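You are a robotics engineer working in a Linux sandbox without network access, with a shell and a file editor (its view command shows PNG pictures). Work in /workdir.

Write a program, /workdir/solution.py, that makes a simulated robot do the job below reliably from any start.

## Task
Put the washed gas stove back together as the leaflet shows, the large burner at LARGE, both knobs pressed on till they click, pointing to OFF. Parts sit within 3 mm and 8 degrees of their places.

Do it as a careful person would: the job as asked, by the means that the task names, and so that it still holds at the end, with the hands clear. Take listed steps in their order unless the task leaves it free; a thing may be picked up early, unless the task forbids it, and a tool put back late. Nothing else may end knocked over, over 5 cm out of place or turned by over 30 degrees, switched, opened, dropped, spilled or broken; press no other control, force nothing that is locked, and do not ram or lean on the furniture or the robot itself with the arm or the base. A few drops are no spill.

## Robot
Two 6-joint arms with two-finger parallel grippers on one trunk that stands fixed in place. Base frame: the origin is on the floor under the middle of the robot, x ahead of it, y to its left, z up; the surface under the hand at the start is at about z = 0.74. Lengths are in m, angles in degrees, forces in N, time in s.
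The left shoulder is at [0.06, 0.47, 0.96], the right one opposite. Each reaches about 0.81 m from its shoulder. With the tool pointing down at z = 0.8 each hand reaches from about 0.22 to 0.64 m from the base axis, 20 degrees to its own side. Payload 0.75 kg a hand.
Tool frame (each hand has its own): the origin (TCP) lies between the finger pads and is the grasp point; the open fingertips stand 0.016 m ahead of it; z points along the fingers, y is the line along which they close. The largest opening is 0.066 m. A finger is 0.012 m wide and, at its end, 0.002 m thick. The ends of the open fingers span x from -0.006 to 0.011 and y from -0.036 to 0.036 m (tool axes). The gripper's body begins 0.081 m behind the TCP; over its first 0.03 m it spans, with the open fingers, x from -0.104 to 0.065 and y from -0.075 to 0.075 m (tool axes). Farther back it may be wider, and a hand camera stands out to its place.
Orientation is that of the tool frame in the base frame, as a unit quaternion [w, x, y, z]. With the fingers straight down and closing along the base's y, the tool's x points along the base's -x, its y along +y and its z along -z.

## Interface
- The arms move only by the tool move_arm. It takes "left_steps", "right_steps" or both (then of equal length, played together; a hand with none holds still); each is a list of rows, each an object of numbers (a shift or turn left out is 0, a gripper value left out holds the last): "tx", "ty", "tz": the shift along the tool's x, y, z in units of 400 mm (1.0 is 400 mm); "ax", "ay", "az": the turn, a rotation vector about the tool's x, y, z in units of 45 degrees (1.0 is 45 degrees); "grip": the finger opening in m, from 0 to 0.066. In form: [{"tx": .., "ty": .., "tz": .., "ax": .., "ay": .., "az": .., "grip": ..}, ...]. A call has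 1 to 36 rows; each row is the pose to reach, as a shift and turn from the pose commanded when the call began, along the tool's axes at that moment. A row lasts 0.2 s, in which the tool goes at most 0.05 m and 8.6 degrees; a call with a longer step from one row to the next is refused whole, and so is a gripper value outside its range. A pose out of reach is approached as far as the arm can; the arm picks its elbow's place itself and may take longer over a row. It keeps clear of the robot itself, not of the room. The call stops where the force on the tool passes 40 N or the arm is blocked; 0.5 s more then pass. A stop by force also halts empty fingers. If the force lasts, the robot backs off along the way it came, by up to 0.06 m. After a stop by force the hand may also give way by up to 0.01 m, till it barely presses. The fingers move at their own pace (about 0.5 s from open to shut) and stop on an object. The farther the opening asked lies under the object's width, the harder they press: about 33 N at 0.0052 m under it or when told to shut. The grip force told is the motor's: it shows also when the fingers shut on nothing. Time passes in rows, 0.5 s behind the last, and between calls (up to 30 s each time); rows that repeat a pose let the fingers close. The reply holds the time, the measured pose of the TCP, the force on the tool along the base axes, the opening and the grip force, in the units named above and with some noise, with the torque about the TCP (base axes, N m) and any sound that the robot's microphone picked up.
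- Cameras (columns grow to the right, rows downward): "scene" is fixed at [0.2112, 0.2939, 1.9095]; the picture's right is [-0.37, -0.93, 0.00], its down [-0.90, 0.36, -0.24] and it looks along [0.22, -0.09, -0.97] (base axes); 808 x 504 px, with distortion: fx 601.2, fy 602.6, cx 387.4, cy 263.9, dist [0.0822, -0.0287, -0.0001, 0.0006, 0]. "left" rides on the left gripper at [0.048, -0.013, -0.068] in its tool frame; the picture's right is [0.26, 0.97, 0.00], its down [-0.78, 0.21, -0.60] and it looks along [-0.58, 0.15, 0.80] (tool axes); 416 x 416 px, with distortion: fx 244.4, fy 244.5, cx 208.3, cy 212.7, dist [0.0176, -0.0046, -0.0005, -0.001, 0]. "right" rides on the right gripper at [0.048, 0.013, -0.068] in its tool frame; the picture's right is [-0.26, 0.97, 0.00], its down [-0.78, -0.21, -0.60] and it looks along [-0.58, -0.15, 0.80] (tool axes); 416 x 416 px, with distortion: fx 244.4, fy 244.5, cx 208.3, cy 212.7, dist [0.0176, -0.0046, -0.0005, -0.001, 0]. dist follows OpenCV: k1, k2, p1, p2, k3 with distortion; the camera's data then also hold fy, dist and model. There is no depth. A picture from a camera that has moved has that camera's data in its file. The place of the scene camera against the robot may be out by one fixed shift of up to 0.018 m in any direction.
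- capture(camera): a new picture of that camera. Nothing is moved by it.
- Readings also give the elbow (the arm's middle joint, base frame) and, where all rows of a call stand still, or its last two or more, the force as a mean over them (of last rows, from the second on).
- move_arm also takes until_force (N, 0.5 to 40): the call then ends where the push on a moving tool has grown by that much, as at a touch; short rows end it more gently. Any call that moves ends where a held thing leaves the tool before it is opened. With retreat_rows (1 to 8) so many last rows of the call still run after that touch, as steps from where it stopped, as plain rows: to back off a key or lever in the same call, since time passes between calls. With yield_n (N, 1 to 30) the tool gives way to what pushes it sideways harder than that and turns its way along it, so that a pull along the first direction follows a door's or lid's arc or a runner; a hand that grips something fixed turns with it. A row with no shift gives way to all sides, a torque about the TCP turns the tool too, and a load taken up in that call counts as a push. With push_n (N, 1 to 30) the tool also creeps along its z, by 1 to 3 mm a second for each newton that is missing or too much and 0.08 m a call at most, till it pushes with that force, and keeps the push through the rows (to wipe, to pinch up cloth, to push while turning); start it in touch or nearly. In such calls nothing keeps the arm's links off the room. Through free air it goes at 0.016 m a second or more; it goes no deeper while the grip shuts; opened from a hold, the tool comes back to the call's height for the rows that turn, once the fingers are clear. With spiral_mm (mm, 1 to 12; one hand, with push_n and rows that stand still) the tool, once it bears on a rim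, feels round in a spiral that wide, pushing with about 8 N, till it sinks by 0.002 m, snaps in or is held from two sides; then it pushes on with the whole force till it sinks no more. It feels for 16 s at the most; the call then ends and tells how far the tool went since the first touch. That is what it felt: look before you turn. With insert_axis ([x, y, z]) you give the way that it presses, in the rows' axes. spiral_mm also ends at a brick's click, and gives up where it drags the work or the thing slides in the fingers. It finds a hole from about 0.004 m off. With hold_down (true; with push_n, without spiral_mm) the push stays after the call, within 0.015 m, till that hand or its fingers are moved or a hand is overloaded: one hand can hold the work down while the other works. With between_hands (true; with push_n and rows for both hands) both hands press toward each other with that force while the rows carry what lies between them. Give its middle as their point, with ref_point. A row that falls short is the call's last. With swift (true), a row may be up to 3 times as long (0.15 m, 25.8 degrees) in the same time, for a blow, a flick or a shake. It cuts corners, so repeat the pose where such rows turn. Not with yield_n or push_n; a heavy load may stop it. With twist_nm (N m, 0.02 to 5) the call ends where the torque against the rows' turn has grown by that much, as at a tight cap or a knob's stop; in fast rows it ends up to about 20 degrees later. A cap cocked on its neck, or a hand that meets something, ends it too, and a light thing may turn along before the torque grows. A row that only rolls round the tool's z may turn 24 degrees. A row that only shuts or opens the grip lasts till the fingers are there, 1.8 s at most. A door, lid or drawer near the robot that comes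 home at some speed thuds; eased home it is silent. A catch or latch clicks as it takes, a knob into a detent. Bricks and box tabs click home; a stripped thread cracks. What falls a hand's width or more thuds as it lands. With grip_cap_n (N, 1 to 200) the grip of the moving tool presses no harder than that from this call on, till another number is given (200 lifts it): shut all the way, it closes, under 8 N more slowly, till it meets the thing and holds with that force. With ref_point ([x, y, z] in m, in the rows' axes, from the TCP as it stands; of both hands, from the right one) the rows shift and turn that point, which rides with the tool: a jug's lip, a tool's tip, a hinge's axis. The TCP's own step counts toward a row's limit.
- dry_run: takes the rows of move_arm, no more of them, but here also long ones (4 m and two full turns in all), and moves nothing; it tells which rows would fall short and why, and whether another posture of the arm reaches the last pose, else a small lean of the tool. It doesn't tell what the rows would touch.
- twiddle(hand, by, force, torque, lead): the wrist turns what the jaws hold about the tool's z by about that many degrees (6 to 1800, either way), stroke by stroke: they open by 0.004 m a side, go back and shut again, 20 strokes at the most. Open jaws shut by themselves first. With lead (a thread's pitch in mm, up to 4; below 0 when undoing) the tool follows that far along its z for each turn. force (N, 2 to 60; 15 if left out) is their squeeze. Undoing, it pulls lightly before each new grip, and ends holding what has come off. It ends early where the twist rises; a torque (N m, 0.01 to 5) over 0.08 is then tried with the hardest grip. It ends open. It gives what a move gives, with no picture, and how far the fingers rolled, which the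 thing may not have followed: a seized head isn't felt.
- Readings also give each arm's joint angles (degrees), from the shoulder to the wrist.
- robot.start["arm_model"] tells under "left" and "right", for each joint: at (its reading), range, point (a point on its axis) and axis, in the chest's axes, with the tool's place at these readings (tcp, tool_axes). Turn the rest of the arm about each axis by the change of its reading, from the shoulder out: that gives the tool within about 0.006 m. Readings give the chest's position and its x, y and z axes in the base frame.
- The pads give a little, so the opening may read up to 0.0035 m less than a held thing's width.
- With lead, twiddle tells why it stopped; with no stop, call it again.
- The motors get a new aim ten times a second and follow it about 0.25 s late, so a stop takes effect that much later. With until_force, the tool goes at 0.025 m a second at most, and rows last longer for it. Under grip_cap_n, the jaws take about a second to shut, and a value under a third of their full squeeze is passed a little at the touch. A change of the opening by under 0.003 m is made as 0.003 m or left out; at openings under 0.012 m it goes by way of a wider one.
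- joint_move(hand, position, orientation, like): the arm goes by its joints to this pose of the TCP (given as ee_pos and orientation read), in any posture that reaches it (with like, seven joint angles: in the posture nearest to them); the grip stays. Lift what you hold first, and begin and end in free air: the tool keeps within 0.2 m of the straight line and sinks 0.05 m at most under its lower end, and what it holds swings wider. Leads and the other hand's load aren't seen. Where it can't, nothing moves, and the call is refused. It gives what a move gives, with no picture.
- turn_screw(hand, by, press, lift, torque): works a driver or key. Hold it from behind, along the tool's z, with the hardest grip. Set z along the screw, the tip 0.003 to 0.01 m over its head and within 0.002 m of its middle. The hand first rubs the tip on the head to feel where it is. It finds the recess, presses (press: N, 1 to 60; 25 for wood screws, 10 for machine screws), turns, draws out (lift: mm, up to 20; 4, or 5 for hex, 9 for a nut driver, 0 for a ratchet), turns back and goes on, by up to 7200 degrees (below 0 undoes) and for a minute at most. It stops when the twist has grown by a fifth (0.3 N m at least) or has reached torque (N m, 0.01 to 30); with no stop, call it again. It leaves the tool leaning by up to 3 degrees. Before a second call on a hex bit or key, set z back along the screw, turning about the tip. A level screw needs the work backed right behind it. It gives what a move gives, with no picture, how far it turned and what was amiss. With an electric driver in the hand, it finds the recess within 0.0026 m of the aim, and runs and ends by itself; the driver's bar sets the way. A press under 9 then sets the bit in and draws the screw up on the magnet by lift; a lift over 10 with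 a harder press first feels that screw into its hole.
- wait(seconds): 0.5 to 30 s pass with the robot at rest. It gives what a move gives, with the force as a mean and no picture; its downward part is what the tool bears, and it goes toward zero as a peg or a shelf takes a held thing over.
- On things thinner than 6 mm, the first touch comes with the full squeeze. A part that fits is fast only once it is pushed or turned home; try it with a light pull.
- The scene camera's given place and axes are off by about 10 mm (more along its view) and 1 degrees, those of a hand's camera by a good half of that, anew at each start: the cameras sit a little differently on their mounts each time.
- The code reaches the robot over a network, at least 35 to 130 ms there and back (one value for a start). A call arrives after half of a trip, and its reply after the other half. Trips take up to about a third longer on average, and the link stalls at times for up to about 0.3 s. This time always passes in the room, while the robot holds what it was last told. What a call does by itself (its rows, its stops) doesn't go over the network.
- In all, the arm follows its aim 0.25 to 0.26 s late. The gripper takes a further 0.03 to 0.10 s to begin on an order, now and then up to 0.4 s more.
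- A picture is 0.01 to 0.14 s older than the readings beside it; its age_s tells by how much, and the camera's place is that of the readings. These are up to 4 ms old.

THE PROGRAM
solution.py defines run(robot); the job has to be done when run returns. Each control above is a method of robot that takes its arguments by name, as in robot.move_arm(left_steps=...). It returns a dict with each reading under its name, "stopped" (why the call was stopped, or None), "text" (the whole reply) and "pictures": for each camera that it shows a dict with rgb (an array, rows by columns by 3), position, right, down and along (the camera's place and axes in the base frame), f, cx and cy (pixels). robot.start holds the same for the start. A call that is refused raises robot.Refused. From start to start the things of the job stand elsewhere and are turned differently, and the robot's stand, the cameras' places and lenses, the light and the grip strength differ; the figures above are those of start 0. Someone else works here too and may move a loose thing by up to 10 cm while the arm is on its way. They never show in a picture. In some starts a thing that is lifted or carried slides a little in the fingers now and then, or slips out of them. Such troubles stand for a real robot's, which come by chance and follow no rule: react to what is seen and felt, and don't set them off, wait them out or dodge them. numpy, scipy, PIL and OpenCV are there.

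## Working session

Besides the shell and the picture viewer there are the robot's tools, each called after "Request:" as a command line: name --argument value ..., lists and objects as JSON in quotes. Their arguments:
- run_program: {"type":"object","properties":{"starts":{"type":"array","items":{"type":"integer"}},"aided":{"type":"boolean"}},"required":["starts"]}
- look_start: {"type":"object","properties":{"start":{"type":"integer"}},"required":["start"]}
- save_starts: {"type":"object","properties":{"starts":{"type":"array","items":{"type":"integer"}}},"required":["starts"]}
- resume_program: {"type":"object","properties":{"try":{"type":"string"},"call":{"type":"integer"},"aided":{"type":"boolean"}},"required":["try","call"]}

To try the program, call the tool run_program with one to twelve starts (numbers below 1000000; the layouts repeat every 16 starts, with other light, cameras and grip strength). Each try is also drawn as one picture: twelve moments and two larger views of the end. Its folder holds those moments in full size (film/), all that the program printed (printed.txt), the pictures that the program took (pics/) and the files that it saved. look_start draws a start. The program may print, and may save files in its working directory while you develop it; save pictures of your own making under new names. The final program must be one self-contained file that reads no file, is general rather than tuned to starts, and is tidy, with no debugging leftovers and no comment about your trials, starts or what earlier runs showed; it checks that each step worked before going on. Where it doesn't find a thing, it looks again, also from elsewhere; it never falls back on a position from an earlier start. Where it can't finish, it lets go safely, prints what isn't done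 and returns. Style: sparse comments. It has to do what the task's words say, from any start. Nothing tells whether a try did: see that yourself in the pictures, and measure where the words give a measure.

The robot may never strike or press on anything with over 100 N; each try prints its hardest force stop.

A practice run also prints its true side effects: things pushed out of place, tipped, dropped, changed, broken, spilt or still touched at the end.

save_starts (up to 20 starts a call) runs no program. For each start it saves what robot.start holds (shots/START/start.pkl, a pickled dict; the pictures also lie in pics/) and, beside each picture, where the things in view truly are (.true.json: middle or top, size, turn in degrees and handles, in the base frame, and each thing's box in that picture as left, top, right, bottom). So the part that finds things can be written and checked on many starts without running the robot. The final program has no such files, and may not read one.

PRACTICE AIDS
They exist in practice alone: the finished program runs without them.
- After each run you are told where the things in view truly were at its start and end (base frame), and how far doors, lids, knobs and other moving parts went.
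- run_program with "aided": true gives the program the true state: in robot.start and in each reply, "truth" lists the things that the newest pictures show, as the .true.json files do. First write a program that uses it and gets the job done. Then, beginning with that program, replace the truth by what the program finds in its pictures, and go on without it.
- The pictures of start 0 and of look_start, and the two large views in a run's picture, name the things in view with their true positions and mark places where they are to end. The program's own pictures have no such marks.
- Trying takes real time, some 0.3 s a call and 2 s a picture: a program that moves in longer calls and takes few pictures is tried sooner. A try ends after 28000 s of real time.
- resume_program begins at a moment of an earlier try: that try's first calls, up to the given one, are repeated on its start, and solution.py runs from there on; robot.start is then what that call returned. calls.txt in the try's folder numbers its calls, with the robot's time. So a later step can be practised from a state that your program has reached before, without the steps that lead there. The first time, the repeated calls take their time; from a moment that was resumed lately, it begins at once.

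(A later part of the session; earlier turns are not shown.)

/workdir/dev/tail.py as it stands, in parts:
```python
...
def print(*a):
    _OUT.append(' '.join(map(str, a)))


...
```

View /workdir/tmp/a.png

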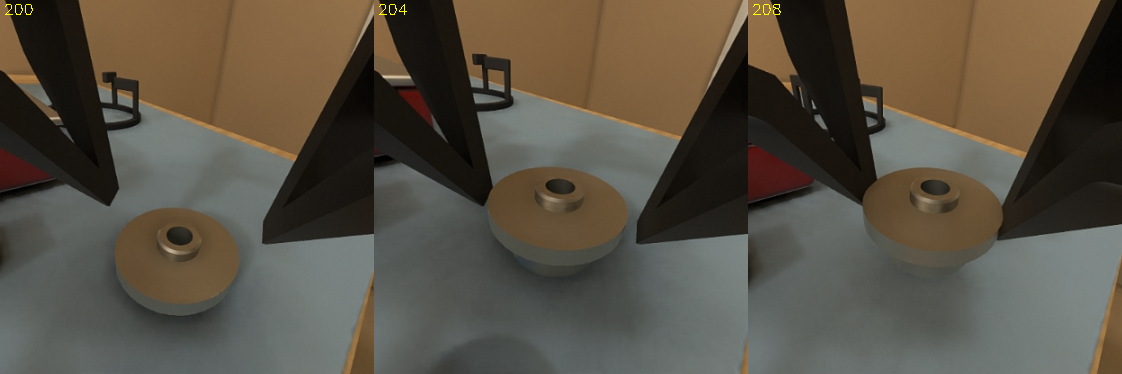

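```bash
cd /workdir; cp solution.py tmp/final_026.py; cat > solution.py <<'E'
def run(robot):
    s = robot.start
    print(s['text'][:300].replace('\n', ' | '), s.get('heard'), s['left_ee_pos'], s['left_gripper_width'])
    for k in range(8):
        r = robot.capture(camera='left' if k % 2 == 0 else 'scene')
        print(r.get('clock'), r.get('heard'), [(t['centre'], t.get('tilt')) for t in r.get('truth', []) if 'large burner base' in t['name']])
        if k % 2: robot.wait(seconds=0.5)
E
```

```text
(no output)
```

Request:
resume_program --try "runs/027_start4806" --call 175 --aided true

```text
start 4806: the program ran to its end; ended at 516 s after 12 calls; force stops 0; side effects: stove head large on the floor; picture: runs/028_start4806/film.png
truly, at the start (base frame, m): table-top gas stove middle [0.595, 0.147, 0.782], turned -91.0 degrees; drip pan middle [0.439, 0.536, 0.752], turned 129.0 degrees; large burner base middle [0.358, -0.055, 0.761], turned 177.0 degrees; large flame ring middle [0.418, 0.206, 0.752], turned -91.0 degrees; large burner cap middle [0.344, 0.344, 0.754], turned 76.0 degrees; pan support middle [0.683, 0.512, 0.776], turned 38.0 degrees; drip pan middle [0.379, -0.217, 0.752], turned 43.0 degrees; small burner base middle [0.421, 0.316, 0.761], turned -91.0 degrees; small flame ring middle [0.323, 0.018, 0.752], turned -105.0 degrees; small burner cap middle [0.348, 0.12, 0.754], turned 179.0 degrees; pan support middle [0.647, -0.156, 0.776], turned 169.0 degrees; stove knob middle [0.341, 0.242, 0.758], turned 130.0 degrees; stove knob middle [0.426, 0.023, 0.758], turned 88.0 degrees; blue work board middle [0.619, 0.147, 0.743], turned -91.0 degrees
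truly, at the end (base frame, m): table-top gas stove middle [0.595, 0.147, 0.782], turned -91.0 degrees; drip pan middle [0.619, 0.247, 0.807], turned 17.0 degrees; large burner base middle [0.169, -0.057, 0.069], turned -141.0 degrees; large flame ring middle [0.418, 0.206, 0.752], turned -91.0 degrees; large burner cap middle [0.344, 0.344, 0.754], turned 76.0 degrees; pan support middle [0.683, 0.512, 0.776], turned 38.0 degrees; drip pan middle [0.614, 0.046, 0.807], turned -42.0 degrees; small burner base middle [0.421, 0.316, 0.761], turned -91.0 degrees; small burner cap middle [0.348, 0.12, 0.754], turned 179.0 degrees; pan support middle [0.647, -0.156, 0.776], turned 169.0 degrees; stove knob middle [0.341, 0.242, 0.758], turned 130.0 degrees; stove knob middle [0.426, 0.023, 0.758], turned 88.0 degrees; blue work board middle [0.619, 0.147, 0.743], turned -91.0 degrees
clock: 510.7 | left_ee_pos: [0.3591, -0.0532, 0.871] | left_orientation: [0.195, 0.535, 0.82, -0.059] | left_contact_force: [0.2, 0.2, -0.8] | left_moment: [-0.05, -0.02, 0.03] | left_gripper_width: 0.0 | left_grasp_force: 25.8 | left_joint angles: [61.8, 40.5, 0.0, 68.0, -6.2, 48.7, -1.4] | left_elbow: [0.1739, 0. None [0.3591, -0.0532, 0.871] 0.0
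None None [([0.149, -0.014, 0.156], 116)]
None None [([0.183, -0.029, 0.069], 30)]
None None [([0.169, -0.057, 0.069], 62)]
None None [([0.169, -0.057, 0.069], 62)]
None None [([0.169, -0.057, 0.069], 62)]
None None [([0.169, -0.057, 0.069], 62)]
None None [([0.169, -0.057, 0.069], 62)]
None None [([0.169, -0.057, 0.069], 62)]
```

```bash
cd /workdir; cp tmp/final_026.py solution.py; ls -d runs/028*; ls runs/028*/pics | grep png | tail -12
```

```text
runs/028_start4806
211_left.png
212_scene.png
214_left.png
215_scene.png
217_left.png
218_scene.png
220_left.png
221_scene.png
```

```bash
cd /workdir; cmp solution.py runs/027_start4811/solution.py && echo same; wc -l solution.py
```

```text
same
1540 solution.py
```

Request:
run_program --starts '[4812,4813,4814,4815,4822,4820]'

```text
start 4812: the program ran to its end; ended at 984 s after 439 calls; force stops 0; side effects: none; picture: runs/029_start4812/film.png
truly, at the start (base frame, m): table-top gas stove middle [0.595, 0.23, 0.782], turned -90.0 degrees; drip pan middle [0.41, 0.611, 0.752], turned 35.0 degrees; large burner base middle [0.417, 0.066, 0.761], turned -90.0 degrees; large flame ring middle [0.354, 0.238, 0.752], turned 90.0 degrees; large burner cap middle [0.341, 0.464, 0.754], turned -68.0 degrees; pan support middle [0.683, 0.559, 0.776], turned 86.0 degrees; drip pan middle [0.419, -0.147, 0.752], turned 115.0 degrees; small burner base middle [0.419, 0.396, 0.761], turned -90.0 degrees; small flame ring middle [0.386, 0.306, 0.752], turned 49.0 degrees; small burner cap middle [0.363, -0.022, 0.754], turned 37.0 degrees; pan support middle [0.629, -0.144, 0.776], turned -21.0 degrees; stove knob middle [0.324, 0.347, 0.758], turned 1.0 degrees; stove knob middle [0.327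, 0.144, 0.758], turned 77.0 degrees
truly, at the end (base frame, m): table-top gas stove middle [0.595, 0.23, 0.782], turned -90.0 degrees; drip pan middle [0.618, 0.33, 0.807], turned 71.0 degrees; large burner base middle [0.619, 0.329, 0.819], turned -91.0 degrees; large flame ring middle [0.618, 0.33, 0.834], turned 18.0 degrees; large burner cap middle [0.619, 0.33, 0.849], turned 70.0 degrees; pan support middle [0.619, 0.33, 0.831], turned 0.0 degrees; drip pan middle [0.616, 0.13, 0.807], turned 115.0 degrees; small burner base middle [0.617, 0.13, 0.819], turned -151.0 degrees; small flame ring middle [0.616, 0.13, 0.834], turned -63.0 degrees; small burner cap middle [0.617, 0.13, 0.842], turned 47.0 degrees; pan support middle [0.616, 0.13, 0.831], turned 0.0 degrees; stove knob middle [0.503, 0.331, 0.817], turned -91.0 degrees; stove knob middle [0.501, 0.131, 0.817], turned -91.0 degrees; tomato carton middle [0.39, 0.811, 0.759], turned -4.0 degrees
truly, parts that move: brown carton right wall turns from 90 (shut) to 0 (open) degrees: 2 at the start, 2 to 2 on the way, 2 at the end
Trying again: the left arm was stopped: stopped in row 18 (left hand): the held thing left the tool; the commanded pose is now the measured one
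Trying again: the left arm was stopped: stopped in row 6 (left hand): the held thing left the tool; the commanded pose is now the measured one

start 4813: the program ran to its end; ended at 1056 s after 448 calls; force stops 0; side effects: none; picture: runs/029_start4813/film.png
truly, at the start (base frame, m): table-top gas stove middle [0.62, 0.19, 0.782], turned -88.0 degrees; drip pan middle [0.46, 0.508, 0.752], turned 66.0 degrees; large burner base middle [0.417, 0.004, 0.761], turned -89.0 degrees; large flame ring middle [0.401, 0.201, 0.752], turned 34.0 degrees; large burner cap middle [0.331, 0.393, 0.754], turned 93.0 degrees; pan support middle [0.68, 0.562, 0.776], turned -105.0 degrees; drip pan middle [0.499, -0.195, 0.752], turned 1.0 degrees; small burner base middle [0.434, 0.331, 0.761], turned -108.0 degrees; small flame ring middle [0.504, -0.087, 0.752], turned -8.0 degrees; small burner cap middle [0.377, -0.129, 0.754], turned 26.0 degrees; pan support middle [0.706, -0.12, 0.776], turned 108.0 degrees; stove knob middle [0.374, 0.331, 0.758], turned -80.0 degrees; stove knob middle [0.353, 0.091, 0.758], turned 80.0 degrees; blue work board middle [0.644, 0.191, 0.743], turned -88.0 degrees
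truly, at the end (base frame, m): table-top gas stove middle [0.62, 0.19, 0.782], turned -88.0 degrees; drip pan middle [0.638, 0.291, 0.807], turned 116.0 degrees; large burner base middle [0.637, 0.291, 0.819], turned -68.0 degrees; large flame ring middle [0.638, 0.29, 0.834], turned -25.0 degrees; large burner cap middle [0.638, 0.29, 0.842], turned -36.0 degrees; pan support middle [0.638, 0.29, 0.831], turned -178.0 degrees; drip pan middle [0.645, 0.09, 0.807], turned 33.0 degrees; small burner base middle [0.645, 0.09, 0.819], turned -166.0 degrees; small flame ring middle [0.645, 0.09, 0.834], turned -7.0 degrees; small burner cap middle [0.644, 0.09, 0.842], turned 55.0 degrees; pan support middle [0.645, 0.089, 0.831], turned 92.0 degrees; stove knob middle [0.523, 0.286, 0.817], turned -89.0 degrees; stove knob middle [0.53, 0.087, 0.817], turned -88.0 degrees; tomato carton middle [0.39, 0.761, 0.759], turned -4.0 degrees
Trying again: the left arm was stopped: stopped in row 9 (left hand): the held thing left the tool; the commanded pose is now the measured one

start 4814: the program ran to its end; ended at 1156 s after 458 calls; force stops 0; side effects: none; picture: runs/029_start4814/film.png
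truly, at the start (base frame, m): table-top gas stove middle [0.599, 0.092, 0.782], turned -90.0 degrees; drip pan middle [0.442, 0.427, 0.752], turned 20.0 degrees; large burner base middle [0.422, -0.073, 0.761], turned -90.0 degrees; large flame ring middle [0.421, 0.147, 0.752], turned -90.0 degrees; large burner cap middle [0.346, 0.285, 0.754], turned 26.0 degrees; pan support middle [0.639, 0.433, 0.776], turned 42.0 degrees; drip pan middle [0.382, -0.247, 0.752], turned -171.0 degrees; small burner base middle [0.352, 0.102, 0.761], turned 116.0 degrees; small flame ring middle [0.311, -0.02, 0.752], turned -75.0 degrees; small burner cap middle [0.51, -0.199, 0.754], turned 121.0 degrees; pan support middle [0.677, -0.254, 0.776], turned 128.0 degrees; stove knob middle [0.374, 0.21, 0.758], turned 173.0 degrees; stove knob middle [0.349, 0.04, 0.758], turned 7.0 degrees; blue work board middle [0.623, 0.092, 0.743], turned -90.0 degrees
truly, at the end (base frame, m): table-top gas stove middle [0.599, 0.092, 0.782], turned -90.0 degrees; drip pan middle [0.62, 0.192, 0.807], turned 89.0 degrees; large burner base middle [0.62, 0.192, 0.819], turned -81.0 degrees; large flame ring middle [0.621, 0.192, 0.834], turned -99.0 degrees; large burner cap middle [0.621, 0.193, 0.842], turned -85.0 degrees; pan support middle [0.621, 0.193, 0.831], turned 0.0 degrees; drip pan middle [0.621, -0.008, 0.807], turned -70.0 degrees; small burner base middle [0.622, -0.008, 0.819], turned 55.0 degrees; small flame ring middle [0.621, -0.008, 0.834], turned -155.0 degrees; small burner cap middle [0.621, -0.007, 0.842], turned 71.0 degrees; pan support middle [0.622, -0.007, 0.831], turned 180.0 degrees; stove knob middle [0.505, 0.192, 0.817], turned -90.0 degrees; stove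 knob middle [0.505, -0.008, 0.817], turned -89.0 degrees; tomato carton middle [0.39, 0.661, 0.759], turned -4.0 degrees
Trying again: the pan support is not where it was

start 4815: the program ran to its end; ended at 932 s after 398 calls; force stops 0; side effects: none; picture: runs/029_start4815/film.png
truly, at the start (base frame, m): table-top gas stove middle [0.588, 0.23, 0.782], turned -91.0 degrees; drip pan middle [0.457, 0.614, 0.752], turned -177.0 degrees; large burner base middle [0.395, 0.031, 0.761], turned -108.0 degrees; large flame ring middle [0.411, 0.287, 0.752], turned -91.0 degrees; large burner cap middle [0.42, 0.469, 0.754], turned -166.0 degrees; pan support middle [0.66, 0.608, 0.776], turned -104.0 degrees; drip pan middle [0.401, -0.122, 0.752], turned 133.0 degrees; small burner base middle [0.425, 0.222, 0.761], turned -104.0 degrees; small flame ring middle [0.31, 0.088, 0.752], turned -44.0 degrees; small burner cap middle [0.306, 0.01, 0.754], turned 126.0 degrees; pan support middle [0.698, -0.102, 0.776], turned 138.0 degrees; stove knob middle [0.342, 0.318, 0.758], turned 146.0 degrees; stove knob middle [0.354, 0.213, 0.758], turned -89.0 degrees; blue work board middle [0.612, 0.23, 0.743], turned -91.0 degrees
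truly, at the end (base frame, m): table-top gas stove middle [0.588, 0.23, 0.782], turned -91.0 degrees; drip pan middle [0.611, 0.33, 0.807], turned -158.0 degrees; large burner base middle [0.611, 0.329, 0.819], turned -89.0 degrees; large flame ring middle [0.611, 0.328, 0.834], turned -111.0 degrees; large burner cap middle [0.611, 0.329, 0.842], turned -87.0 degrees; pan support middle [0.61, 0.33, 0.831], turned 180.0 degrees; drip pan middle [0.609, 0.13, 0.807], turned 172.0 degrees; small burner base middle [0.609, 0.13, 0.819], turned -145.0 degrees; small flame ring middle [0.609, 0.13, 0.834], turned 54.0 degrees; small burner cap middle [0.608, 0.131, 0.842], turned -155.0 degrees; pan support middle [0.608, 0.13, 0.831], turned -90.0 degrees; stove knob middle [0.495, 0.331, 0.817], turned -91.0 degrees; stove knob middle [0.494, 0.131, 0.817], turned -91.0 degrees; tomato carton middle [0.39, 0.811, 0.759], turned -4.0 degrees

start 4822: the program ran to its end; ended at 927 s after 393 calls; force stops 0; side effects: none; picture: runs/029_start4822/film.png
truly, at the start (base frame, m): table-top gas stove middle [0.595, 0.147, 0.782], turned -91.0 degrees; drip pan middle [0.439, 0.536, 0.752], turned 129.0 degrees; large burner base middle [0.358, -0.055, 0.761], turned 177.0 degrees; large flame ring middle [0.418, 0.206, 0.752], turned -91.0 degrees; large burner cap middle [0.344, 0.344, 0.754], turned 76.0 degrees; pan support middle [0.683, 0.512, 0.776], turned 38.0 degrees; drip pan middle [0.379, -0.217, 0.752], turned 43.0 degrees; small burner base middle [0.421, 0.316, 0.761], turned -91.0 degrees; small flame ring middle [0.323, 0.018, 0.752], turned -105.0 degrees; small burner cap middle [0.348, 0.12, 0.754], turned 179.0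 degrees; pan support middle [0.647, -0.156, 0.776], turned 169.0 degrees; stove knob middle [0.341, 0.242, 0.758], turned 130.0 degrees; stove knob middle [0.426, 0.023, 0.758], turned 88.0 degrees
truly, at the end (base frame, m): table-top gas stove middle [0.595, 0.147, 0.782], turned -91.0 degrees; drip pan middle [0.619, 0.247, 0.807], turned 17.0 degrees; large burner base middle [0.62, 0.246, 0.819], turned -145.0 degrees; large flame ring middle [0.619, 0.246, 0.834], turned -122.0 degrees; large burner cap middle [0.62, 0.247, 0.842], turned -35.0 degrees; pan support middle [0.619, 0.247, 0.831], turned -1.0 degrees; drip pan middle [0.615, 0.047, 0.807], turned -49.0 degrees; small burner base middle [0.615, 0.048, 0.819], turned -172.0 degrees; small flame ring middle [0.614, 0.048, 0.834], turned -136.0 degrees; small burner cap middle [0.614, 0.049, 0.842], turned 108.0 degrees; pan support middle [0.615, 0.047, 0.831], turned 179.0 degrees; stove knob middle [0.503, 0.249, 0.817], turned -92.0 degrees; stove knob middle [0.499, 0.049, 0.817], turned -92.0 degrees; tomato carton middle [0.39, 0.711, 0.759], turned -4.0 degrees

start 4820: the program ran to its end; ended at 1018 s after 410 calls; force stops 0; side effects: none; picture: runs/029_start4820/film.png
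truly, at the start (base frame, m): table-top gas stove middle [0.601, 0.018, 0.782], turned -89.0 degrees; drip pan middle [0.395, 0.371, 0.752], turned 29.0 degrees; large burner base middle [0.322, -0.026, 0.761], turned 112.0 degrees; large flame ring middle [0.327, 0.06, 0.752], turned -16.0 degrees; large burner cap middle [0.32, 0.212, 0.754], turned 12.0 degrees; pan support middle [0.655, 0.371, 0.776], turned 48.0 degrees; drip pan middle [0.382, -0.321, 0.752], turned -114.0 degrees; small burner base middle [0.425, 0.017, 0.761], turned -89.0 degrees; small flame ring middle [0.436, -0.084, 0.752], turned -59.0 degrees; small burner cap middle [0.621, -0.25, 0.754], turned 95.0 degrees; pan support middle [0.687, -0.371, 0.776], turned -98.0 degrees; stove knob middle [0.421, 0.154, 0.758], turned 32.0 degrees; stove knob middle [0.357, -0.1, 0.758], turned -69.0 degrees; blue work board middle [0.626, 0.018, 0.743], turned -89.0 degrees
truly, at the end (base frame, m): table-top gas stove middle [0.601, 0.018, 0.782], turned -89.0 degrees; drip pan middle [0.622, 0.118, 0.807], turned 131.0 degrees; large burner base middle [0.622, 0.118, 0.819], turned -177.0 degrees; large flame ring middle [0.623, 0.118, 0.834], turned 74.0 degrees; large burner cap middle [0.622, 0.118, 0.842], turned 122.0 degrees; pan support middle [0.623, 0.117, 0.831], turned 1.0 degrees; drip pan middle [0.624, -0.083, 0.807], turned -5.0 degrees; small burner base middle [0.624, -0.082, 0.819], turned -88.0 degrees; small flame ring middle [0.625, -0.081, 0.834], turned -28.0 degrees; small burner cap middle [0.626, -0.081, 0.842], turned 86.0 degrees; pan support middle [0.625, -0.082, 0.831], turned -90.0 degrees; stove knob middle [0.507, 0.117, 0.817], turned -90.0 degrees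; stove knob middle [0.509, -0.083, 0.817], turned -89.0 degrees; brown carton right bottom flap middle [0.375, 0.852, 0.745], turned to -0.0 degrees (shut 90.0, open 0.0); brown carton back bottom flap middle [0.371, 0.888, 0.752], turned to 0.0 degrees (shut 90.0, open 0.0); tomato carton middle [0.39, 0.561, 0.759], turned -4.0 degrees
truly, parts that move: brown carton right bottom flap turns from 90 (shut) to 0 (open) degrees: -0 at the start, -0 to -0 on the way, -0 at the end; brown carton back bottom flap turns from 90 (shut) to 0 (open) degrees: 0 at the start, 0 to 0 on the way, 0 at the end
```

```bash
cd /workdir; ls runs | tail -30; ls runs/029_start4812; ls runs/029_start4812/pics | head -200 | tr '\n' ' '; cat runs/029_start4812/printed.txt
```

```text
023_start188
024_start192
024_start194
024_start197
024_start201
024_start205
024_start206
025_start194
025_start200
025_start201
025_start206
026_start4800
026_start4801
026_start4802
026_start4803
026_start4804
026_start4805
027_start4806
027_start4807
027_start4808
027_start4809
027_start4810
027_start4811
028_start4806
029_start4812
029_start4813
029_start4814
029_start4815
029_start4820
029_start4822
calls.txt
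film
film.png
pics
printed.txt
solution.py
000_left.json 000_left.png 000_right.json 000_right.png 000_scene.json 000_scene.png 008_scene.json 008_scene.png 011_left.json 011_left.png 012_left.json 012_left.png 015_left.json 015_left.png 018_left.json 018_left.png 020_left.json 020_left.png 023_left.json 023_left.png 025_left.json 025_left.png 031_right.json 031_right.png 032_right.json 032_right.png 035_right.json 035_right.png 038_right.json 038_right.png 040_right.json 040_right.png 043_right.json 043_right.png 045_right.json 045_right.png 049_scene.json 049_scene.png 050_scene.json 050_scene.png 053_left.json 053_left.png 056_left.json 056_left.png 058_left.json 058_left.png 063_left.json 063_left.png 067_left.json 067_left.png 070_left.json 070_left.png 072_left.json 072_left.png 074_left.json 074_left.png 078_left.json 078_left.png 082_left.json 082_left.png 087_left.json 087_left.png 093_left.json 093_left.png 095_left.json 095_left.png 098_left.json 098_left.png 101_left.json 101_left.png 104_left.json 104_left.png 107_left.json 107_left.png 109_left.json 109_left.png 111_left.json 111_left.png 113_left.json 113_left.png 117_left.json 117_left.png 122_left.json 122_left.png 125_left.json 125_left.png 127_left.json 127_left.png 131_left.json 131_left.png 135_left.json 135_left.png 137_left.json 137_left.png 139_left.json 139_left.png 142_left.json 142_left.png 145_left.json 145_left.png 150_left.json 150_left.png 153_left.json 153_left.png 155_left.json 155_left.png 157_left.json 157_left.png 160_left.json 160_left.png 163_left.json 163_left.png 165_left.json 165_left.png 167_left.json 167_left.png 171_left.json 171_left.png 175_left.json 175_left.png 180_left.json 180_left.png 183_left.json 183_left.png 185_left.json 185_left.png 187_left.json 187_left.png 190_left.json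 190_left.png 194_left.json 194_left.png 196_left.json 196_left.png 198_left.json 198_left.png 200_left.json 200_left.png 203_left.json 203_left.png 209_left.json 209_left.png 212_left.json 212_left.png 214_left.json 214_left.png 218_left.json 218_left.png 221_left.json 221_left.png 224_left.json 224_left.png 227_left.json 227_left.png 229_left.json 229_left.png 231_left.json 231_left.png 236_left.json 236_left.png 240_left.json 240_left.png 242_left.json 242_left.png 246_left.json 246_left.png 249_left.json 249_left.png 256_scene.json 256_scene.png 258_left.json 258_left.png 260_left.json 260_left.png 264_left.json 264_left.png 267_left.json 267_left.png 270_left.json 270_left.png 272_left.json 272_left.png 275_left.json 275_left.png 277_left.json 277_left.png 282_left.json 282_left.png 285_left.json 285_left.png 288_left.json 288_left.png 290_left.json 290_left.png 293_left.json 293_left.png 295_left.json 295_left.png 297_left.json 297_left.png Trying again: the left arm was stopped: stopped in row 18 (left hand): the held thing left the tool; the commanded pose is now the measured one
Trying again: the left arm was stopped: stopped in row 6 (left hand): the held thing left the tool; the commanded pose is now the measured one
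```

```bash
cd /workdir; cat src/e_job.py
```

```text
# ---------------------------------------------------------------- the job

# Views of the stove for calibration: turn from the straight way, tilt, distance.
VIEWS = ((0, 8, 0.31), (-28, 0, 0.26), (28, 4, 0.27), (0, 26, 0.31), (10, -8, 0.21), (-14, 16, 0.23))
# Places on the board, in the stove's frame, that each hand looks at when a part is not found.
LOOKOUTS = ((-0.2, 0.09), (-0.2, 0.33), (0.03, 0.33), (-0.22, 0.2))


class Track:
    """How the bench lies off its place as one arm sees it near a seat: x moves it about that seat."""

    def __init__(self, centre):
        self.centre, self.x, self.fresh = centre, np.zeros(6), True
        self.mean, self.cov = np.zeros(6), np.diag(spread(3, 3, 2, 0.3, 0.3, 0.4) ** 2)

    def at(self, x):
        return self.centre @ nudge(x) @ inv(self.centre)

    @property
    def error(self):
        return self.at(self.x)

    def update(self, x, cov):
        self.x, self.mean[:3], self.fresh = x, x[:3], False
        self.cov[:3, :3] = cov[:3, :3] + np.diag(np.array([0.5, 0.5, 0.4]) * MM) ** 2


class Hold:
    """How a part sits in the fingers: x moves it about the pads, as far as they let it."""

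    def __init__(self, part, grip, tool, seen):
        self.part, self.grip, self.origin, self.x, self.match = part, grip, tool, np.zeros(6), 0.8
        self.nominal = shift(*(inv(tool) @ seen - inv(grip))[:3, 3] * [part.kind is not PAN, 0, 1]) @ inv(grip)
        self.pads = pose(pointing(0, 180 - lean_of(grip)).T, PAD)
        self.sigma = spread(*{PAN: (1, 0.4, 1.5, 3, 3, 2), SUPPORT: (2, 0.4, 2, 1.5, 4, 1)}.get(
            part.kind, (2, 0.4, 2, 1.5, 4, 1 if part.kind.period else 0)))

    def at(self, x):
        return self.pads @ nudge(x) @ inv(self.pads) @ self.nominal

    @property
    def T(self):
        return self.at(self.x)


class Job:
    def __init__(self, robot):
        self.robot, self.arms = robot, [Arm(robot, "left"), Arm(robot, "right")]
        self.bench = self.eye = self.first_guess = self.out = self.last_held = None
        self.views = []

    # ------------------------------------------------------------ getting ready

    @staticmethod
    def rest_pose(arm):
        return pose(pointing(90 * arm.side, 0), arm.shoulder + [0, 0.28 * arm.side, 0.03])

    def park(self):
        if self.out:
            self.out.travel(self.rest_pose(self.out), self.bench.ceiling() + 0.02 if self.bench else 0.93)
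            self.out = None

    def use(self, arm):
        if self.out is not arm:
            self.park()
        self.out = arm

    def scene_picture(self):
        return Picture(self.robot.capture(camera="scene")["pictures"]["scene"])

    def find_fingers(self, arm):
        """Corrects the hand camera's place on the hand by the fingers that it sees."""
        pic = arm.look()[0]
        body, T = arm.fingers()
        steps = np.arange(-14, 14.1, 1.4) * MM
        T = T @ scan(pic, [(body, T)], 0, grid(steps, steps, steps), blur=2.5)
        T, fit = fit_body(pic, body, T, [], spread(10, 10, 10, 0.3, 0.3, 0.3), (10, 6, 4, 3))
        if fit.match[0] > 0.5:
            arm.mount = inv(T)

    def stove_lookouts(self):
        """Pictures that may show the stove, each with its camera's pose and the fingers in it."""
        pic = self.scene_picture()
        yield pic, pic.T, []
        for arm in self.arms:
            for azimuth in np.multiply((25, 45, 10), -arm.side):
                self.use(arm)
                arm.travel(pose(pointing(azimuth, 10), arm.shoulder + rz(azimuth) @ [0.28, 0, 0.12]), 0.93)
                yield *arm.look(), [arm.fingers()]

    def start_up(self):
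        for arm in self.arms:
            arm.jump(shift(z=0.02) @ arm.pose)
            arm.travel(self.rest_pose(arm), 0.93, 0.066)
        for view in self.stove_lookouts():
            match, stove, large = find_stove(*view)
            if match > 0.3:
                break
        else:
            raise Miss("the stove was not found")
        self.first_guess = pose(rz(yaw_of(stove)), (*stove[:2, 3], BOARD_Z + DECK))
        self.bench = Bench(self.first_guess, large)
        for arm in self.arms:
            self.calibrate(arm)
        self.park()
        pic = self.scene_picture()
        fit = fit_stove(pic, self.bench.body, inv(pic.T) @ self.bench.stove, [], 60)
        self.eye = self.bench.stove @ inv(fit.scene[0][1]) if fit.match[0] > 0.3 else pic.T

    def look_at(self, arm, target, distance, turn=0, tilts=range(-5, 45, 5), aside=15):
        """Points the hand camera at `target`, as steeply as it can; `aside` degrees keep it clear of the fingers."""
        way = (target - arm.shoulder) * [1, 1, 0]
        for back in np.arange(30) * 0.01:
            for tilt in tilts:
                T = pose(pointing(np.arctan2(way[1], way[0]) / DEG + turn, tilt))
                T[:3, 3] = target - apply(T @ arm.mount, rx(aside)[:, 2] * distance)
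                T[2, 3] = max(T[2, 3], 0.91, self.bench.ceiling() + 0.03)
                T[:3, 3] += (back if arm.inverse(T)[2] > 90 else -back) * way / np.linalg.norm(way)
                if arm.slack(T) >= 8:
                    self.use(arm)
                    arm.travel(T, max(0.89, self.bench.ceiling()), 0.066)
                    return True
        return False

    def calibrate(self, arm):
        """Looks at the stove from several postures and finds the offsets of the arm's joints."""
        for turn, tilt, distance in VIEWS:
            if not self.look_at(arm, apply(self.bench.stove, [-0.03, 0.06 * arm.side, 0]), distance, turn, [tilt], 0):
                continue
            if not any(a is arm for a, *_ in self.views):
                self.find_fingers(arm)
            pic, camera = arm.look()
            fit = fit_stove(pic, self.bench.body, inv(camera) @ self.bench.stove, [arm.fingers()], 54)
            if fit.match[0] > 0.5 and fit.seen[0] > 100:
                self.views.append((arm, arm.inverse(arm.read), fit.scene[0][1], fit.cov))
                self.solve_offsets()
        if sum(a is arm for a, *_ in self.views) < 2:
            raise Miss("the %s hand could not make out the stove" % arm.name)

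    def solve_offsets(self):
        play = np.diag(spread(1, 1, 1, 0.3, 0.3, 0.3) ** 2)
        weights = [np.linalg.cholesky(np.linalg.inv(cov + play)).T for *_, cov in self.views]
        prior = np.r_[np.full(12, 2.5), 0.02, 0.02, 1.0]

        def stove_at(x):
            return self.first_guess @ pose(rz(x[14]), (x[12], x[13], 0))

        def misfit(u):
            x = u * prior
            out = [u]
            for (arm, q, T, _), W in zip(self.views, weights):
                camera = arm.forward(q + x[:12].reshape(2, 6)[self.arms.index(arm)]) @ arm.mount
                out.append(W @ twist(inv(camera @ T) @ stove_at(x)))
            return np.concatenate(out)

        x = least_squares(misfit, np.zeros(15), loss="soft_l1", f_scale=2).x * prior
        self.arms[0].offsets, self.arms[1].offsets = x[:6], x[6:12]
        self.bench.stove = stove_at(x)

    # ------------------------------------------------------------ finding the parts

    def lookouts(self):
        """Pictures of the board, each with its camera's pose and the fingers in it."""
        self.park()
        yield self.scene_picture(), self.eye, []
        for arm in self.arms:
            for x, y in LOOKOUTS:
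                if self.look_at(arm, apply(self.bench.stove, [x, y * arm.side, -DECK]), 0.29):
                    yield *arm.look(), [arm.fingers()]

    def search_round(self, part):
        """Looks for a part round the place where it was last held: on its seat first, then on deck and board."""
        bench, kind, found = self.bench, part.kind, []
        place = apply(inv(bench.stove), part.T[:3, 3]) * [1, 1, 0]
        target, side = apply(bench.stove, place), 1 if place[1] > 0 else -1
        arm = min(self.arms, key=lambda a: np.linalg.norm(a.shoulder - target))
        if not self.look_at(arm, target, 0.25):
            return found
        pic, camera = arm.look()
        others, flat = bench.scenery(inv(camera)) + [arm.fingers()], spread(4, 4, 1.5, 0.5, 0.5, 8)
        if kind in bench.due(side):
            T, fit = home_in(pic, kind, inv(camera) @ bench.seat(kind, side), others, 5, flat)
            if fit.match[0] > 0.15 and filled(pic, kind, T, others) > 0.8:
                return [(2.0, kind, level(camera @ T))]
        steps = np.arange(-2, 3) * 0.03
        for x, y, _ in place + grid(steps, steps, [0]):
            start = inv(camera) @ bench.stove @ shift(x, y, -DECK * (abs(x) > HALF_DEPTH * MM or abs(y) > HALF_WIDTH * MM))
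            for (T, fit), doubt in ((home_in(pic, kind, start, others, 15, flat), 0),
                                    (home_in_askew(pic, kind, start, others, 15), 0.1)):
                score, T = fit.match[0] + filled(pic, kind, T, others) - doubt, upright(kind, camera @ T)
                room = bench.room(apply(T, [UP * kind.height / 2]), deck=False)
                if score > 1.05 and fit.seen[0] > 10 and room > 0.3 * kind.radius:
                    found.append((score + 0.1, kind, T))
        return found

    def survey(self):
        """Finds the loose parts afresh, and goes on looking while one is in doubt."""
        bench, found, trail = self.bench, [], self.last_held
        bench.loose = []
        wanted = {kind: bench.lacking(kind) for kind in KINDS if bench.lacking(kind)}

        def best():
            return [f for kind, count in wanted.items() for f in [f for f in distinct(found) if f[1] is kind][:count]]

        def complete():
            return sum(score > 1.25 for score, _, _ in best()) == sum(wanted.values())

        for pic, camera, fingers in self.lookouts():
            stove, table, *rest = bench.scenery(inv(camera))
            found += find_parts(pic, camera, [stove] + rest + fingers, table, wanted)
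            if trail and not complete():
                found, trail = found + self.search_round(trail), None
            if complete():
                break
        bench.loose = [Part(kind, T) for _, kind, T in best()]

    # ------------------------------------------------------------ taking a part

    def sight(self, arm, part, across):
        """Gives the pose of a lying part as the hand camera sees it, and notes its place."""
        pic, camera = arm.look()
        others = self.bench.scenery(inv(camera), [part]) + [arm.fingers()]
        turns = turns_about(UP, np.arange(-20, 21, 10) if part.kind.period and across > 8 else (0,))
        T, fit = home_in(pic, part.kind, inv(camera) @ part.T, others, across, spread(4, 4, 3, 1, 1, 6),
                         (-4, 0, 4) if across > 8 else (-2.5, 0, 2.5), turns)
        if fit.match[0] < 0.25 and (fit.match[0] < 0.15 or filled(pic, part.kind, T, others) < 0.93):
            T, fit = home_in_askew(pic, part.kind, inv(camera) @ part.T, others, across)
            if fit.match[0] < 0.4 and (fit.match[0] < 0.25 or filled(pic, part.kind, T, others) < 0.85):
                raise Miss("the %s is not where it was" % part.kind.name)
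        seen = upright(part.kind, camera @ T)
        part.T = shift(z=(part.T - seen)[2, 3]) @ seen
        return seen

    def pick(self, arm, part, grip):
        bench, kind = self.bench, part.kind
        self.use(arm)
        grip = pose(rz(bench.stance(arm, part, part.T, grip)[1])) @ grip
        arm.travel(arm.raised(shift(z=0.05) @ part.T @ grip, BOARD_Z + 0.075), bench.ceiling(), kind.opening)
        arm.steer(shift(z=0.022) @ self.sight(arm, part, 10 if part.on_stove else 18) @ grip, PAD, 1.5 * MM, 2)
        for look in range(5):
            seen = self.sight(arm, part, 5)
            off = apply(arm.pose, PAD) - apply(seen @ grip, PAD)
            if np.hypot(*off[:2]) < (1.8 + 0.4 * look) * MM and abs(off[2]) < (1 + 0.6 * look) * MM:
                break
            arm.steer(seen @ grip, PAD, 1 * MM, 3, kind is PAN)
        else:
            raise Miss("the fingers did not get round the " + kind.name)
        arm.grip(0.0)
        arm.hold = Hold(part, grip, arm.pose, seen)
        if not arm.holding:
            raise Miss("the fingers did not close on the " + kind.name)
        self.last_held = part
        arm.steer(shift(z=0.03) @ arm.pose, PAD, tries=1)
        self.check_hold(arm)

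    def check_hold(self, arm, pic=None, camera=None):
        """Measures how the part sits in the fingers, and searches more widely if it seems to have slid."""
        if pic is None:
            pic, camera = arm.look()
        hold, kind = arm.hold, arm.hold.part.kind
        others = self.bench.scenery(inv(camera), [hold.part]) + [arm.fingers()]

        def fit_from(start, reaches):
            return Fit(pic, lambda x: [(kind.body, inv(arm.mount) @ hold.at(x))] + others, hold.sigma, 1, reaches, start)

        best = fit_from(hold.x, (6, 4, 3, 2))
        if best.match[0] < hold.match - 0.1:
            for drop, swing in grid((0, -3, -6), (-14, -7, 0, 7, 14)):
                start = hold.x + spread(0, 0, drop, *((swing, 0) if kind is PAN else (0, swing)), 0)
                fit = fit_from(start, (9, 6, 4, 3, 2))
                best = max(best, fit, key=lambda f: f.match[0] - 0.04 * (f is fit))
        if best.match[0] < 0.2:
            raise Miss("the %s is not in the fingers" % kind.name)
        hold.x, hold.match = best.x, best.match[0]

    # ------------------------------------------------------------ fitting a part

    def watch(self, arm, part, side, track, free=False):
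        """Fits stove, fitted parts and `part` to a new picture; gives the part's pose on the bench."""
        bench, hold, (pic, camera) = self.bench, arm.hold, arm.look()
        stack = [p for p in bench.fitted[side] if (p.kind is KNOB) == (part.kind is KNOB)]
        if free:
            self.check_hold(arm, pic, camera)

        def shading(p):
            way = (track.centre - camera)[:2, 3]
            return shift(*p.kind.farther * way / np.linalg.norm(way))

        def build(x):
            V = inv(camera) @ track.at(track.mean + x[:6])
            below = [(p.kind.body, V @ shading(p) @ shift(*x[12 + 2 * k:14 + 2 * k]) @ p.T) for k, p in enumerate(stack)]
            rest = bench.scenery(V, stack + [part])
            own = inv(arm.mount) @ hold.at(x[6:12]) if hold else V @ part.T @ nudge(x[6:12])
            own = inv(camera) @ shading(part) @ camera @ own
            return [(part.kind.body, own), rest[0]] + below + rest[1:] + [arm.fingers()]

        sigma = hold.sigma if hold else spread(2, 2, 0.6, 1, 1, 3 if part.kind.period else 0)
        play = [(1.2 if p.kind is PAN else 0.4 if hold else 0.8) * MM for p in stack for _ in "xy"]
        root = np.diag(np.r_[np.zeros(6), sigma, play])
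        root[:6, :6] = np.linalg.cholesky(track.cov)
        start = np.r_[track.x - track.mean, hold.x if hold else np.zeros(6), np.zeros(len(play))]
        starts = [start]
        if track.fresh:
            starts += [start + step * MM * axis for axis in np.eye(len(start))[:3] for step in (3.5, -3.5)]
        fit = max((Fit(pic, build, root, 2 + len(stack), (7, 5, 3, 2), x) for x in starts),
                  key=lambda f: f.match[1:] @ np.sqrt(f.seen[1:]))
        if fit.match[0] < 0.1:
            raise Miss("the %s is not where it should be" % part.kind.name)
        track.update(track.mean + fit.x[:6], fit.cov)
        if hold:
            hold.x = fit.x[6:12]
        else:
            for k, p in enumerate(stack):
                p.T = shift(*fit.x[12 + 2 * k:14 + 2 * k]) @ p.T
        return inv(shading(part) @ track.error) @ camera @ fit.scene[0][1]

    def fit_part(self, arm, part, side):
        """Steers the held part onto its seat and lets go."""
        bench, kind, hold = self.bench, part.kind, arm.hold
        track = Track(bench.seat(kind, side))
        turn = pose(rz(bench.stance(arm, part, track.centre, hold.grip)[1]))
        seat, guide = (shift(*-part.bias) @ T @ turn for T in (track.centre, bench.guide(kind, side)))

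        def aim(over, height):
            return arm.carrying(track.error @ over @ shift(z=height)), hold.T[:3, 3]

        def felt():
            return inv(track.error) @ arm.pose @ hold.T

        def watch(over, free=False):
            part.T = self.watch(arm, part, side, track, free)
            return np.linalg.norm((part.T - over)[:2, 3]), (part.T - over)[2, 3]

        def is_down():
            if kind is PAN:
                pic, camera = arm.look()
                part.T = level(felt())
                return jet_shows(pic, inv(camera) @ track.error @ track.centre) and (part.T - seat)[2, 3] < 5 * MM
            across, height = watch(guide)
            return across < 4.5 * MM and height < min(4 * MM, 0.6 * kind.entry)

        arm.travel(aim(guide, kind.entry + 0.035)[0], bench.ceiling([part]))
        watch(guide, True)
        arm.steer(*aim(guide, kind.entry + 0.016), tries=1)
        watch(guide, True)
        depth = (-3 if kind is KNOB else 0.8) * MM
        for attempt in range(5):
            for _ in range(4):
                arm.steer(*aim(guide, kind.entry + 3.5 * MM))
                if watch(guide, True)[0] < 1.5 * MM:
                    break
            inside = aim(guide, max(kind.entry - 7 * MM, depth))
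            if attempt or kind is KNOB:
                arm.feel(*inside, 2.5 * MM)
            else:
                arm.steer(*inside, tries=1, touching=True)
            for more in (0, 2 * MM, 4 * MM):
                if max(depth + 1.4 * MM, 0.5 * MM) < (felt() - seat)[2, 3] < max(kind.entry - 2 * MM, 7.5 * MM):
                    arm.steer(*aim(guide if kind is KNOB else seat, depth - more), tries=1, touching=True)
            if is_down():
                break
            arm.rise(max(kind.entry - (part.T - seat)[2, 3], 0) + 5 * MM)
        else:
            raise Miss("the %s does not go onto its seat" % kind.name)
        if kind is KNOB:
            self.press(arm)
        for _ in range(4):
            if kind is KNOB or np.linalg.norm((part.T - seat)[:2, 3]) < 1.0 * MM:
                break
            arm.steer(*aim(seat, 1.2 * MM), within=0.6 * MM, tries=3, touching=True)
            is_down()
        self.let_go(arm)
        part.T = level(part.T)
        part.T[2, 3] = seat[2, 3]

    def inspect(self, arm, part, side):
        """Looks down on a part that has been let go, and tells whether it sits on its seat."""
        seat, believed = self.bench.seat(part.kind, side), part.T
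        target = apply(self.bench.stove, [(JET_X - 30) * MM, side * BURNER_Y * MM, 0.015])
        self.look_at(arm, seat[:3, 3] if part.kind is KNOB else target, 0.21, aside=0)
        part.T = self.watch(arm, part, side, Track(seat))
        part.bias[:2] = np.clip((part.T - believed)[:2, 3], -3 * MM, 3 * MM)
        return self.bench.sits(part, side, {PAN: 3, KNOB: 4}.get(part.kind, 2.1) * MM)

    @staticmethod
    def press(arm):
        """Presses the knob ever harder, with no push sideways, till it clicks."""
        arm.clicked, force = False, np.zeros(3)
        for push in range(8, 34, 3):
            force[2] = -push
            arm.push(force)
            if arm.clicked or np.linalg.norm(arm.force) > 32:
                break
            force[:2] += 0.4 * arm.force[:2]
        arm.relax()
        if not arm.clicked:
            height = arm.pose[2, 3]
            arm.rise(6 * MM)
            if arm.pose[2, 3] > height + 3.5 * MM:
                raise Miss("the knob did not click")

    @staticmethod
    def let_go(arm):
        arm.relax()
        opening, arm.hold = arm.hold.part.kind.opening, None
        arm.grip(opening)
        arm.rise(0.025)

    def put_down(self, arm, part, spot):
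        spot = spot @ pose(rz(self.bench.stance(arm, part, spot, arm.hold.grip)[1]))
        arm.travel(arm.carrying(shift(z=0.014) @ spot), self.bench.ceiling([part]))
        self.check_hold(arm)
        arm.steer(arm.carrying(shift(z=-0.003) @ spot), arm.hold.T[:3, 3], tries=1, touching=True)
        part.T = spot
        self.let_go(arm)

    # ------------------------------------------------------------ the steps

    def clear_hand(self):
        """Lifts the working hand clear and takes what it still holds back to where it lay."""
        arm = self.out
        if not arm:
            return
        if not arm.holding:
            if arm.hold:
                arm.hold.part.T, arm.hold = arm.pose @ arm.hold.T, None
            arm.grip(min(0.066, arm.opening + 0.018))
        arm.rise(0.04)
        arm.jump(arm.raised(shift(z=0.01) @ arm.pose, self.bench.ceiling()))
        if arm.hold:
            part, origin = arm.hold.part, arm.hold.origin
            arm.travel(shift(z=0.02) @ origin, self.bench.ceiling([part]))
            arm.steer(origin, PAD, tries=1, touching=True)
            part.T = level(origin @ arm.hold.nominal)
            self.let_go(arm)

    def next_leg(self, kind, side):
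        bench, goal = self.bench, self.bench.seat(kind, side)
        parts = [p for p in bench.loose if p.kind is kind]
        if not parts:
            raise Miss("the %s was not found" % kind.name)
        part = max(parts, key=lambda p: (p.on_stove, p.T[1, 3] * side))
        part.T = level(part.T)
        leg = bench.plan(self.arms, part, goal)
        leg = leg if leg.arm else bench.make_room(self.arms, part, goal)
        if not leg.arm:
            raise Miss("the hands cannot get at the " + kind.name)
        return leg, leg.end is goal

    def recover(self):
        for _ in range(3):
            try:
                self.clear_hand()
                return self.survey()
            except Miss as miss:
                print("Trying again:", miss)
        raise Miss("the hand did not come clear")

    def do_step(self, kind, side):
        bench, unseen = self.bench, 0
        for _ in range(12):
            unseen = 0 if any(p.kind is kind for p in bench.loose) else unseen + 1
            if unseen > 2:
                raise Miss("the %s was not found" % kind.name)
            try:
                (_, part, arm, grip, end), last = self.next_leg(kind, side)
                self.pick(arm, part, grip)
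                if not last:
                    self.put_down(arm, part, end)
                    continue
                self.fit_part(arm, part, side)
                if self.inspect(arm, part, side):
                    part.T = shift(z=(end - part.T)[2, 3]) @ level(part.T)
                    bench.loose.remove(part)
                    bench.fitted[side].append(part)
                    self.last_held = None
                    return
            except Miss as miss:
                print("Trying again:", miss)
                self.recover()
        raise Miss("the %s could not be fitted" % kind.name)

    def withdraw(self):
        for _ in range(3):
            try:
                if self.out and self.out.hold:
                    self.clear_hand()
                return self.park()
            except Miss as miss:
                print("Trying again:", miss)


def run(robot):
    job = Job(robot)
    steps = [(kind, burner) for kinds in STEPS for kind, burner in zip(kinds, ("LARGE", "SMALL"))]
    try:
        job.start_up()
        job.survey()
        while steps:
            kind, burner = steps[0]
            job.do_step(kind, job.bench.large * (1 if burner == "LARGE" else -1))
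            steps.pop(0)
    except Miss as miss:
        print("Giving up: %s. Not fitted: %s." % (miss, ", ".join("%s at %s" % (k.name, b) for k, b in steps)))
    job.withdraw()
```

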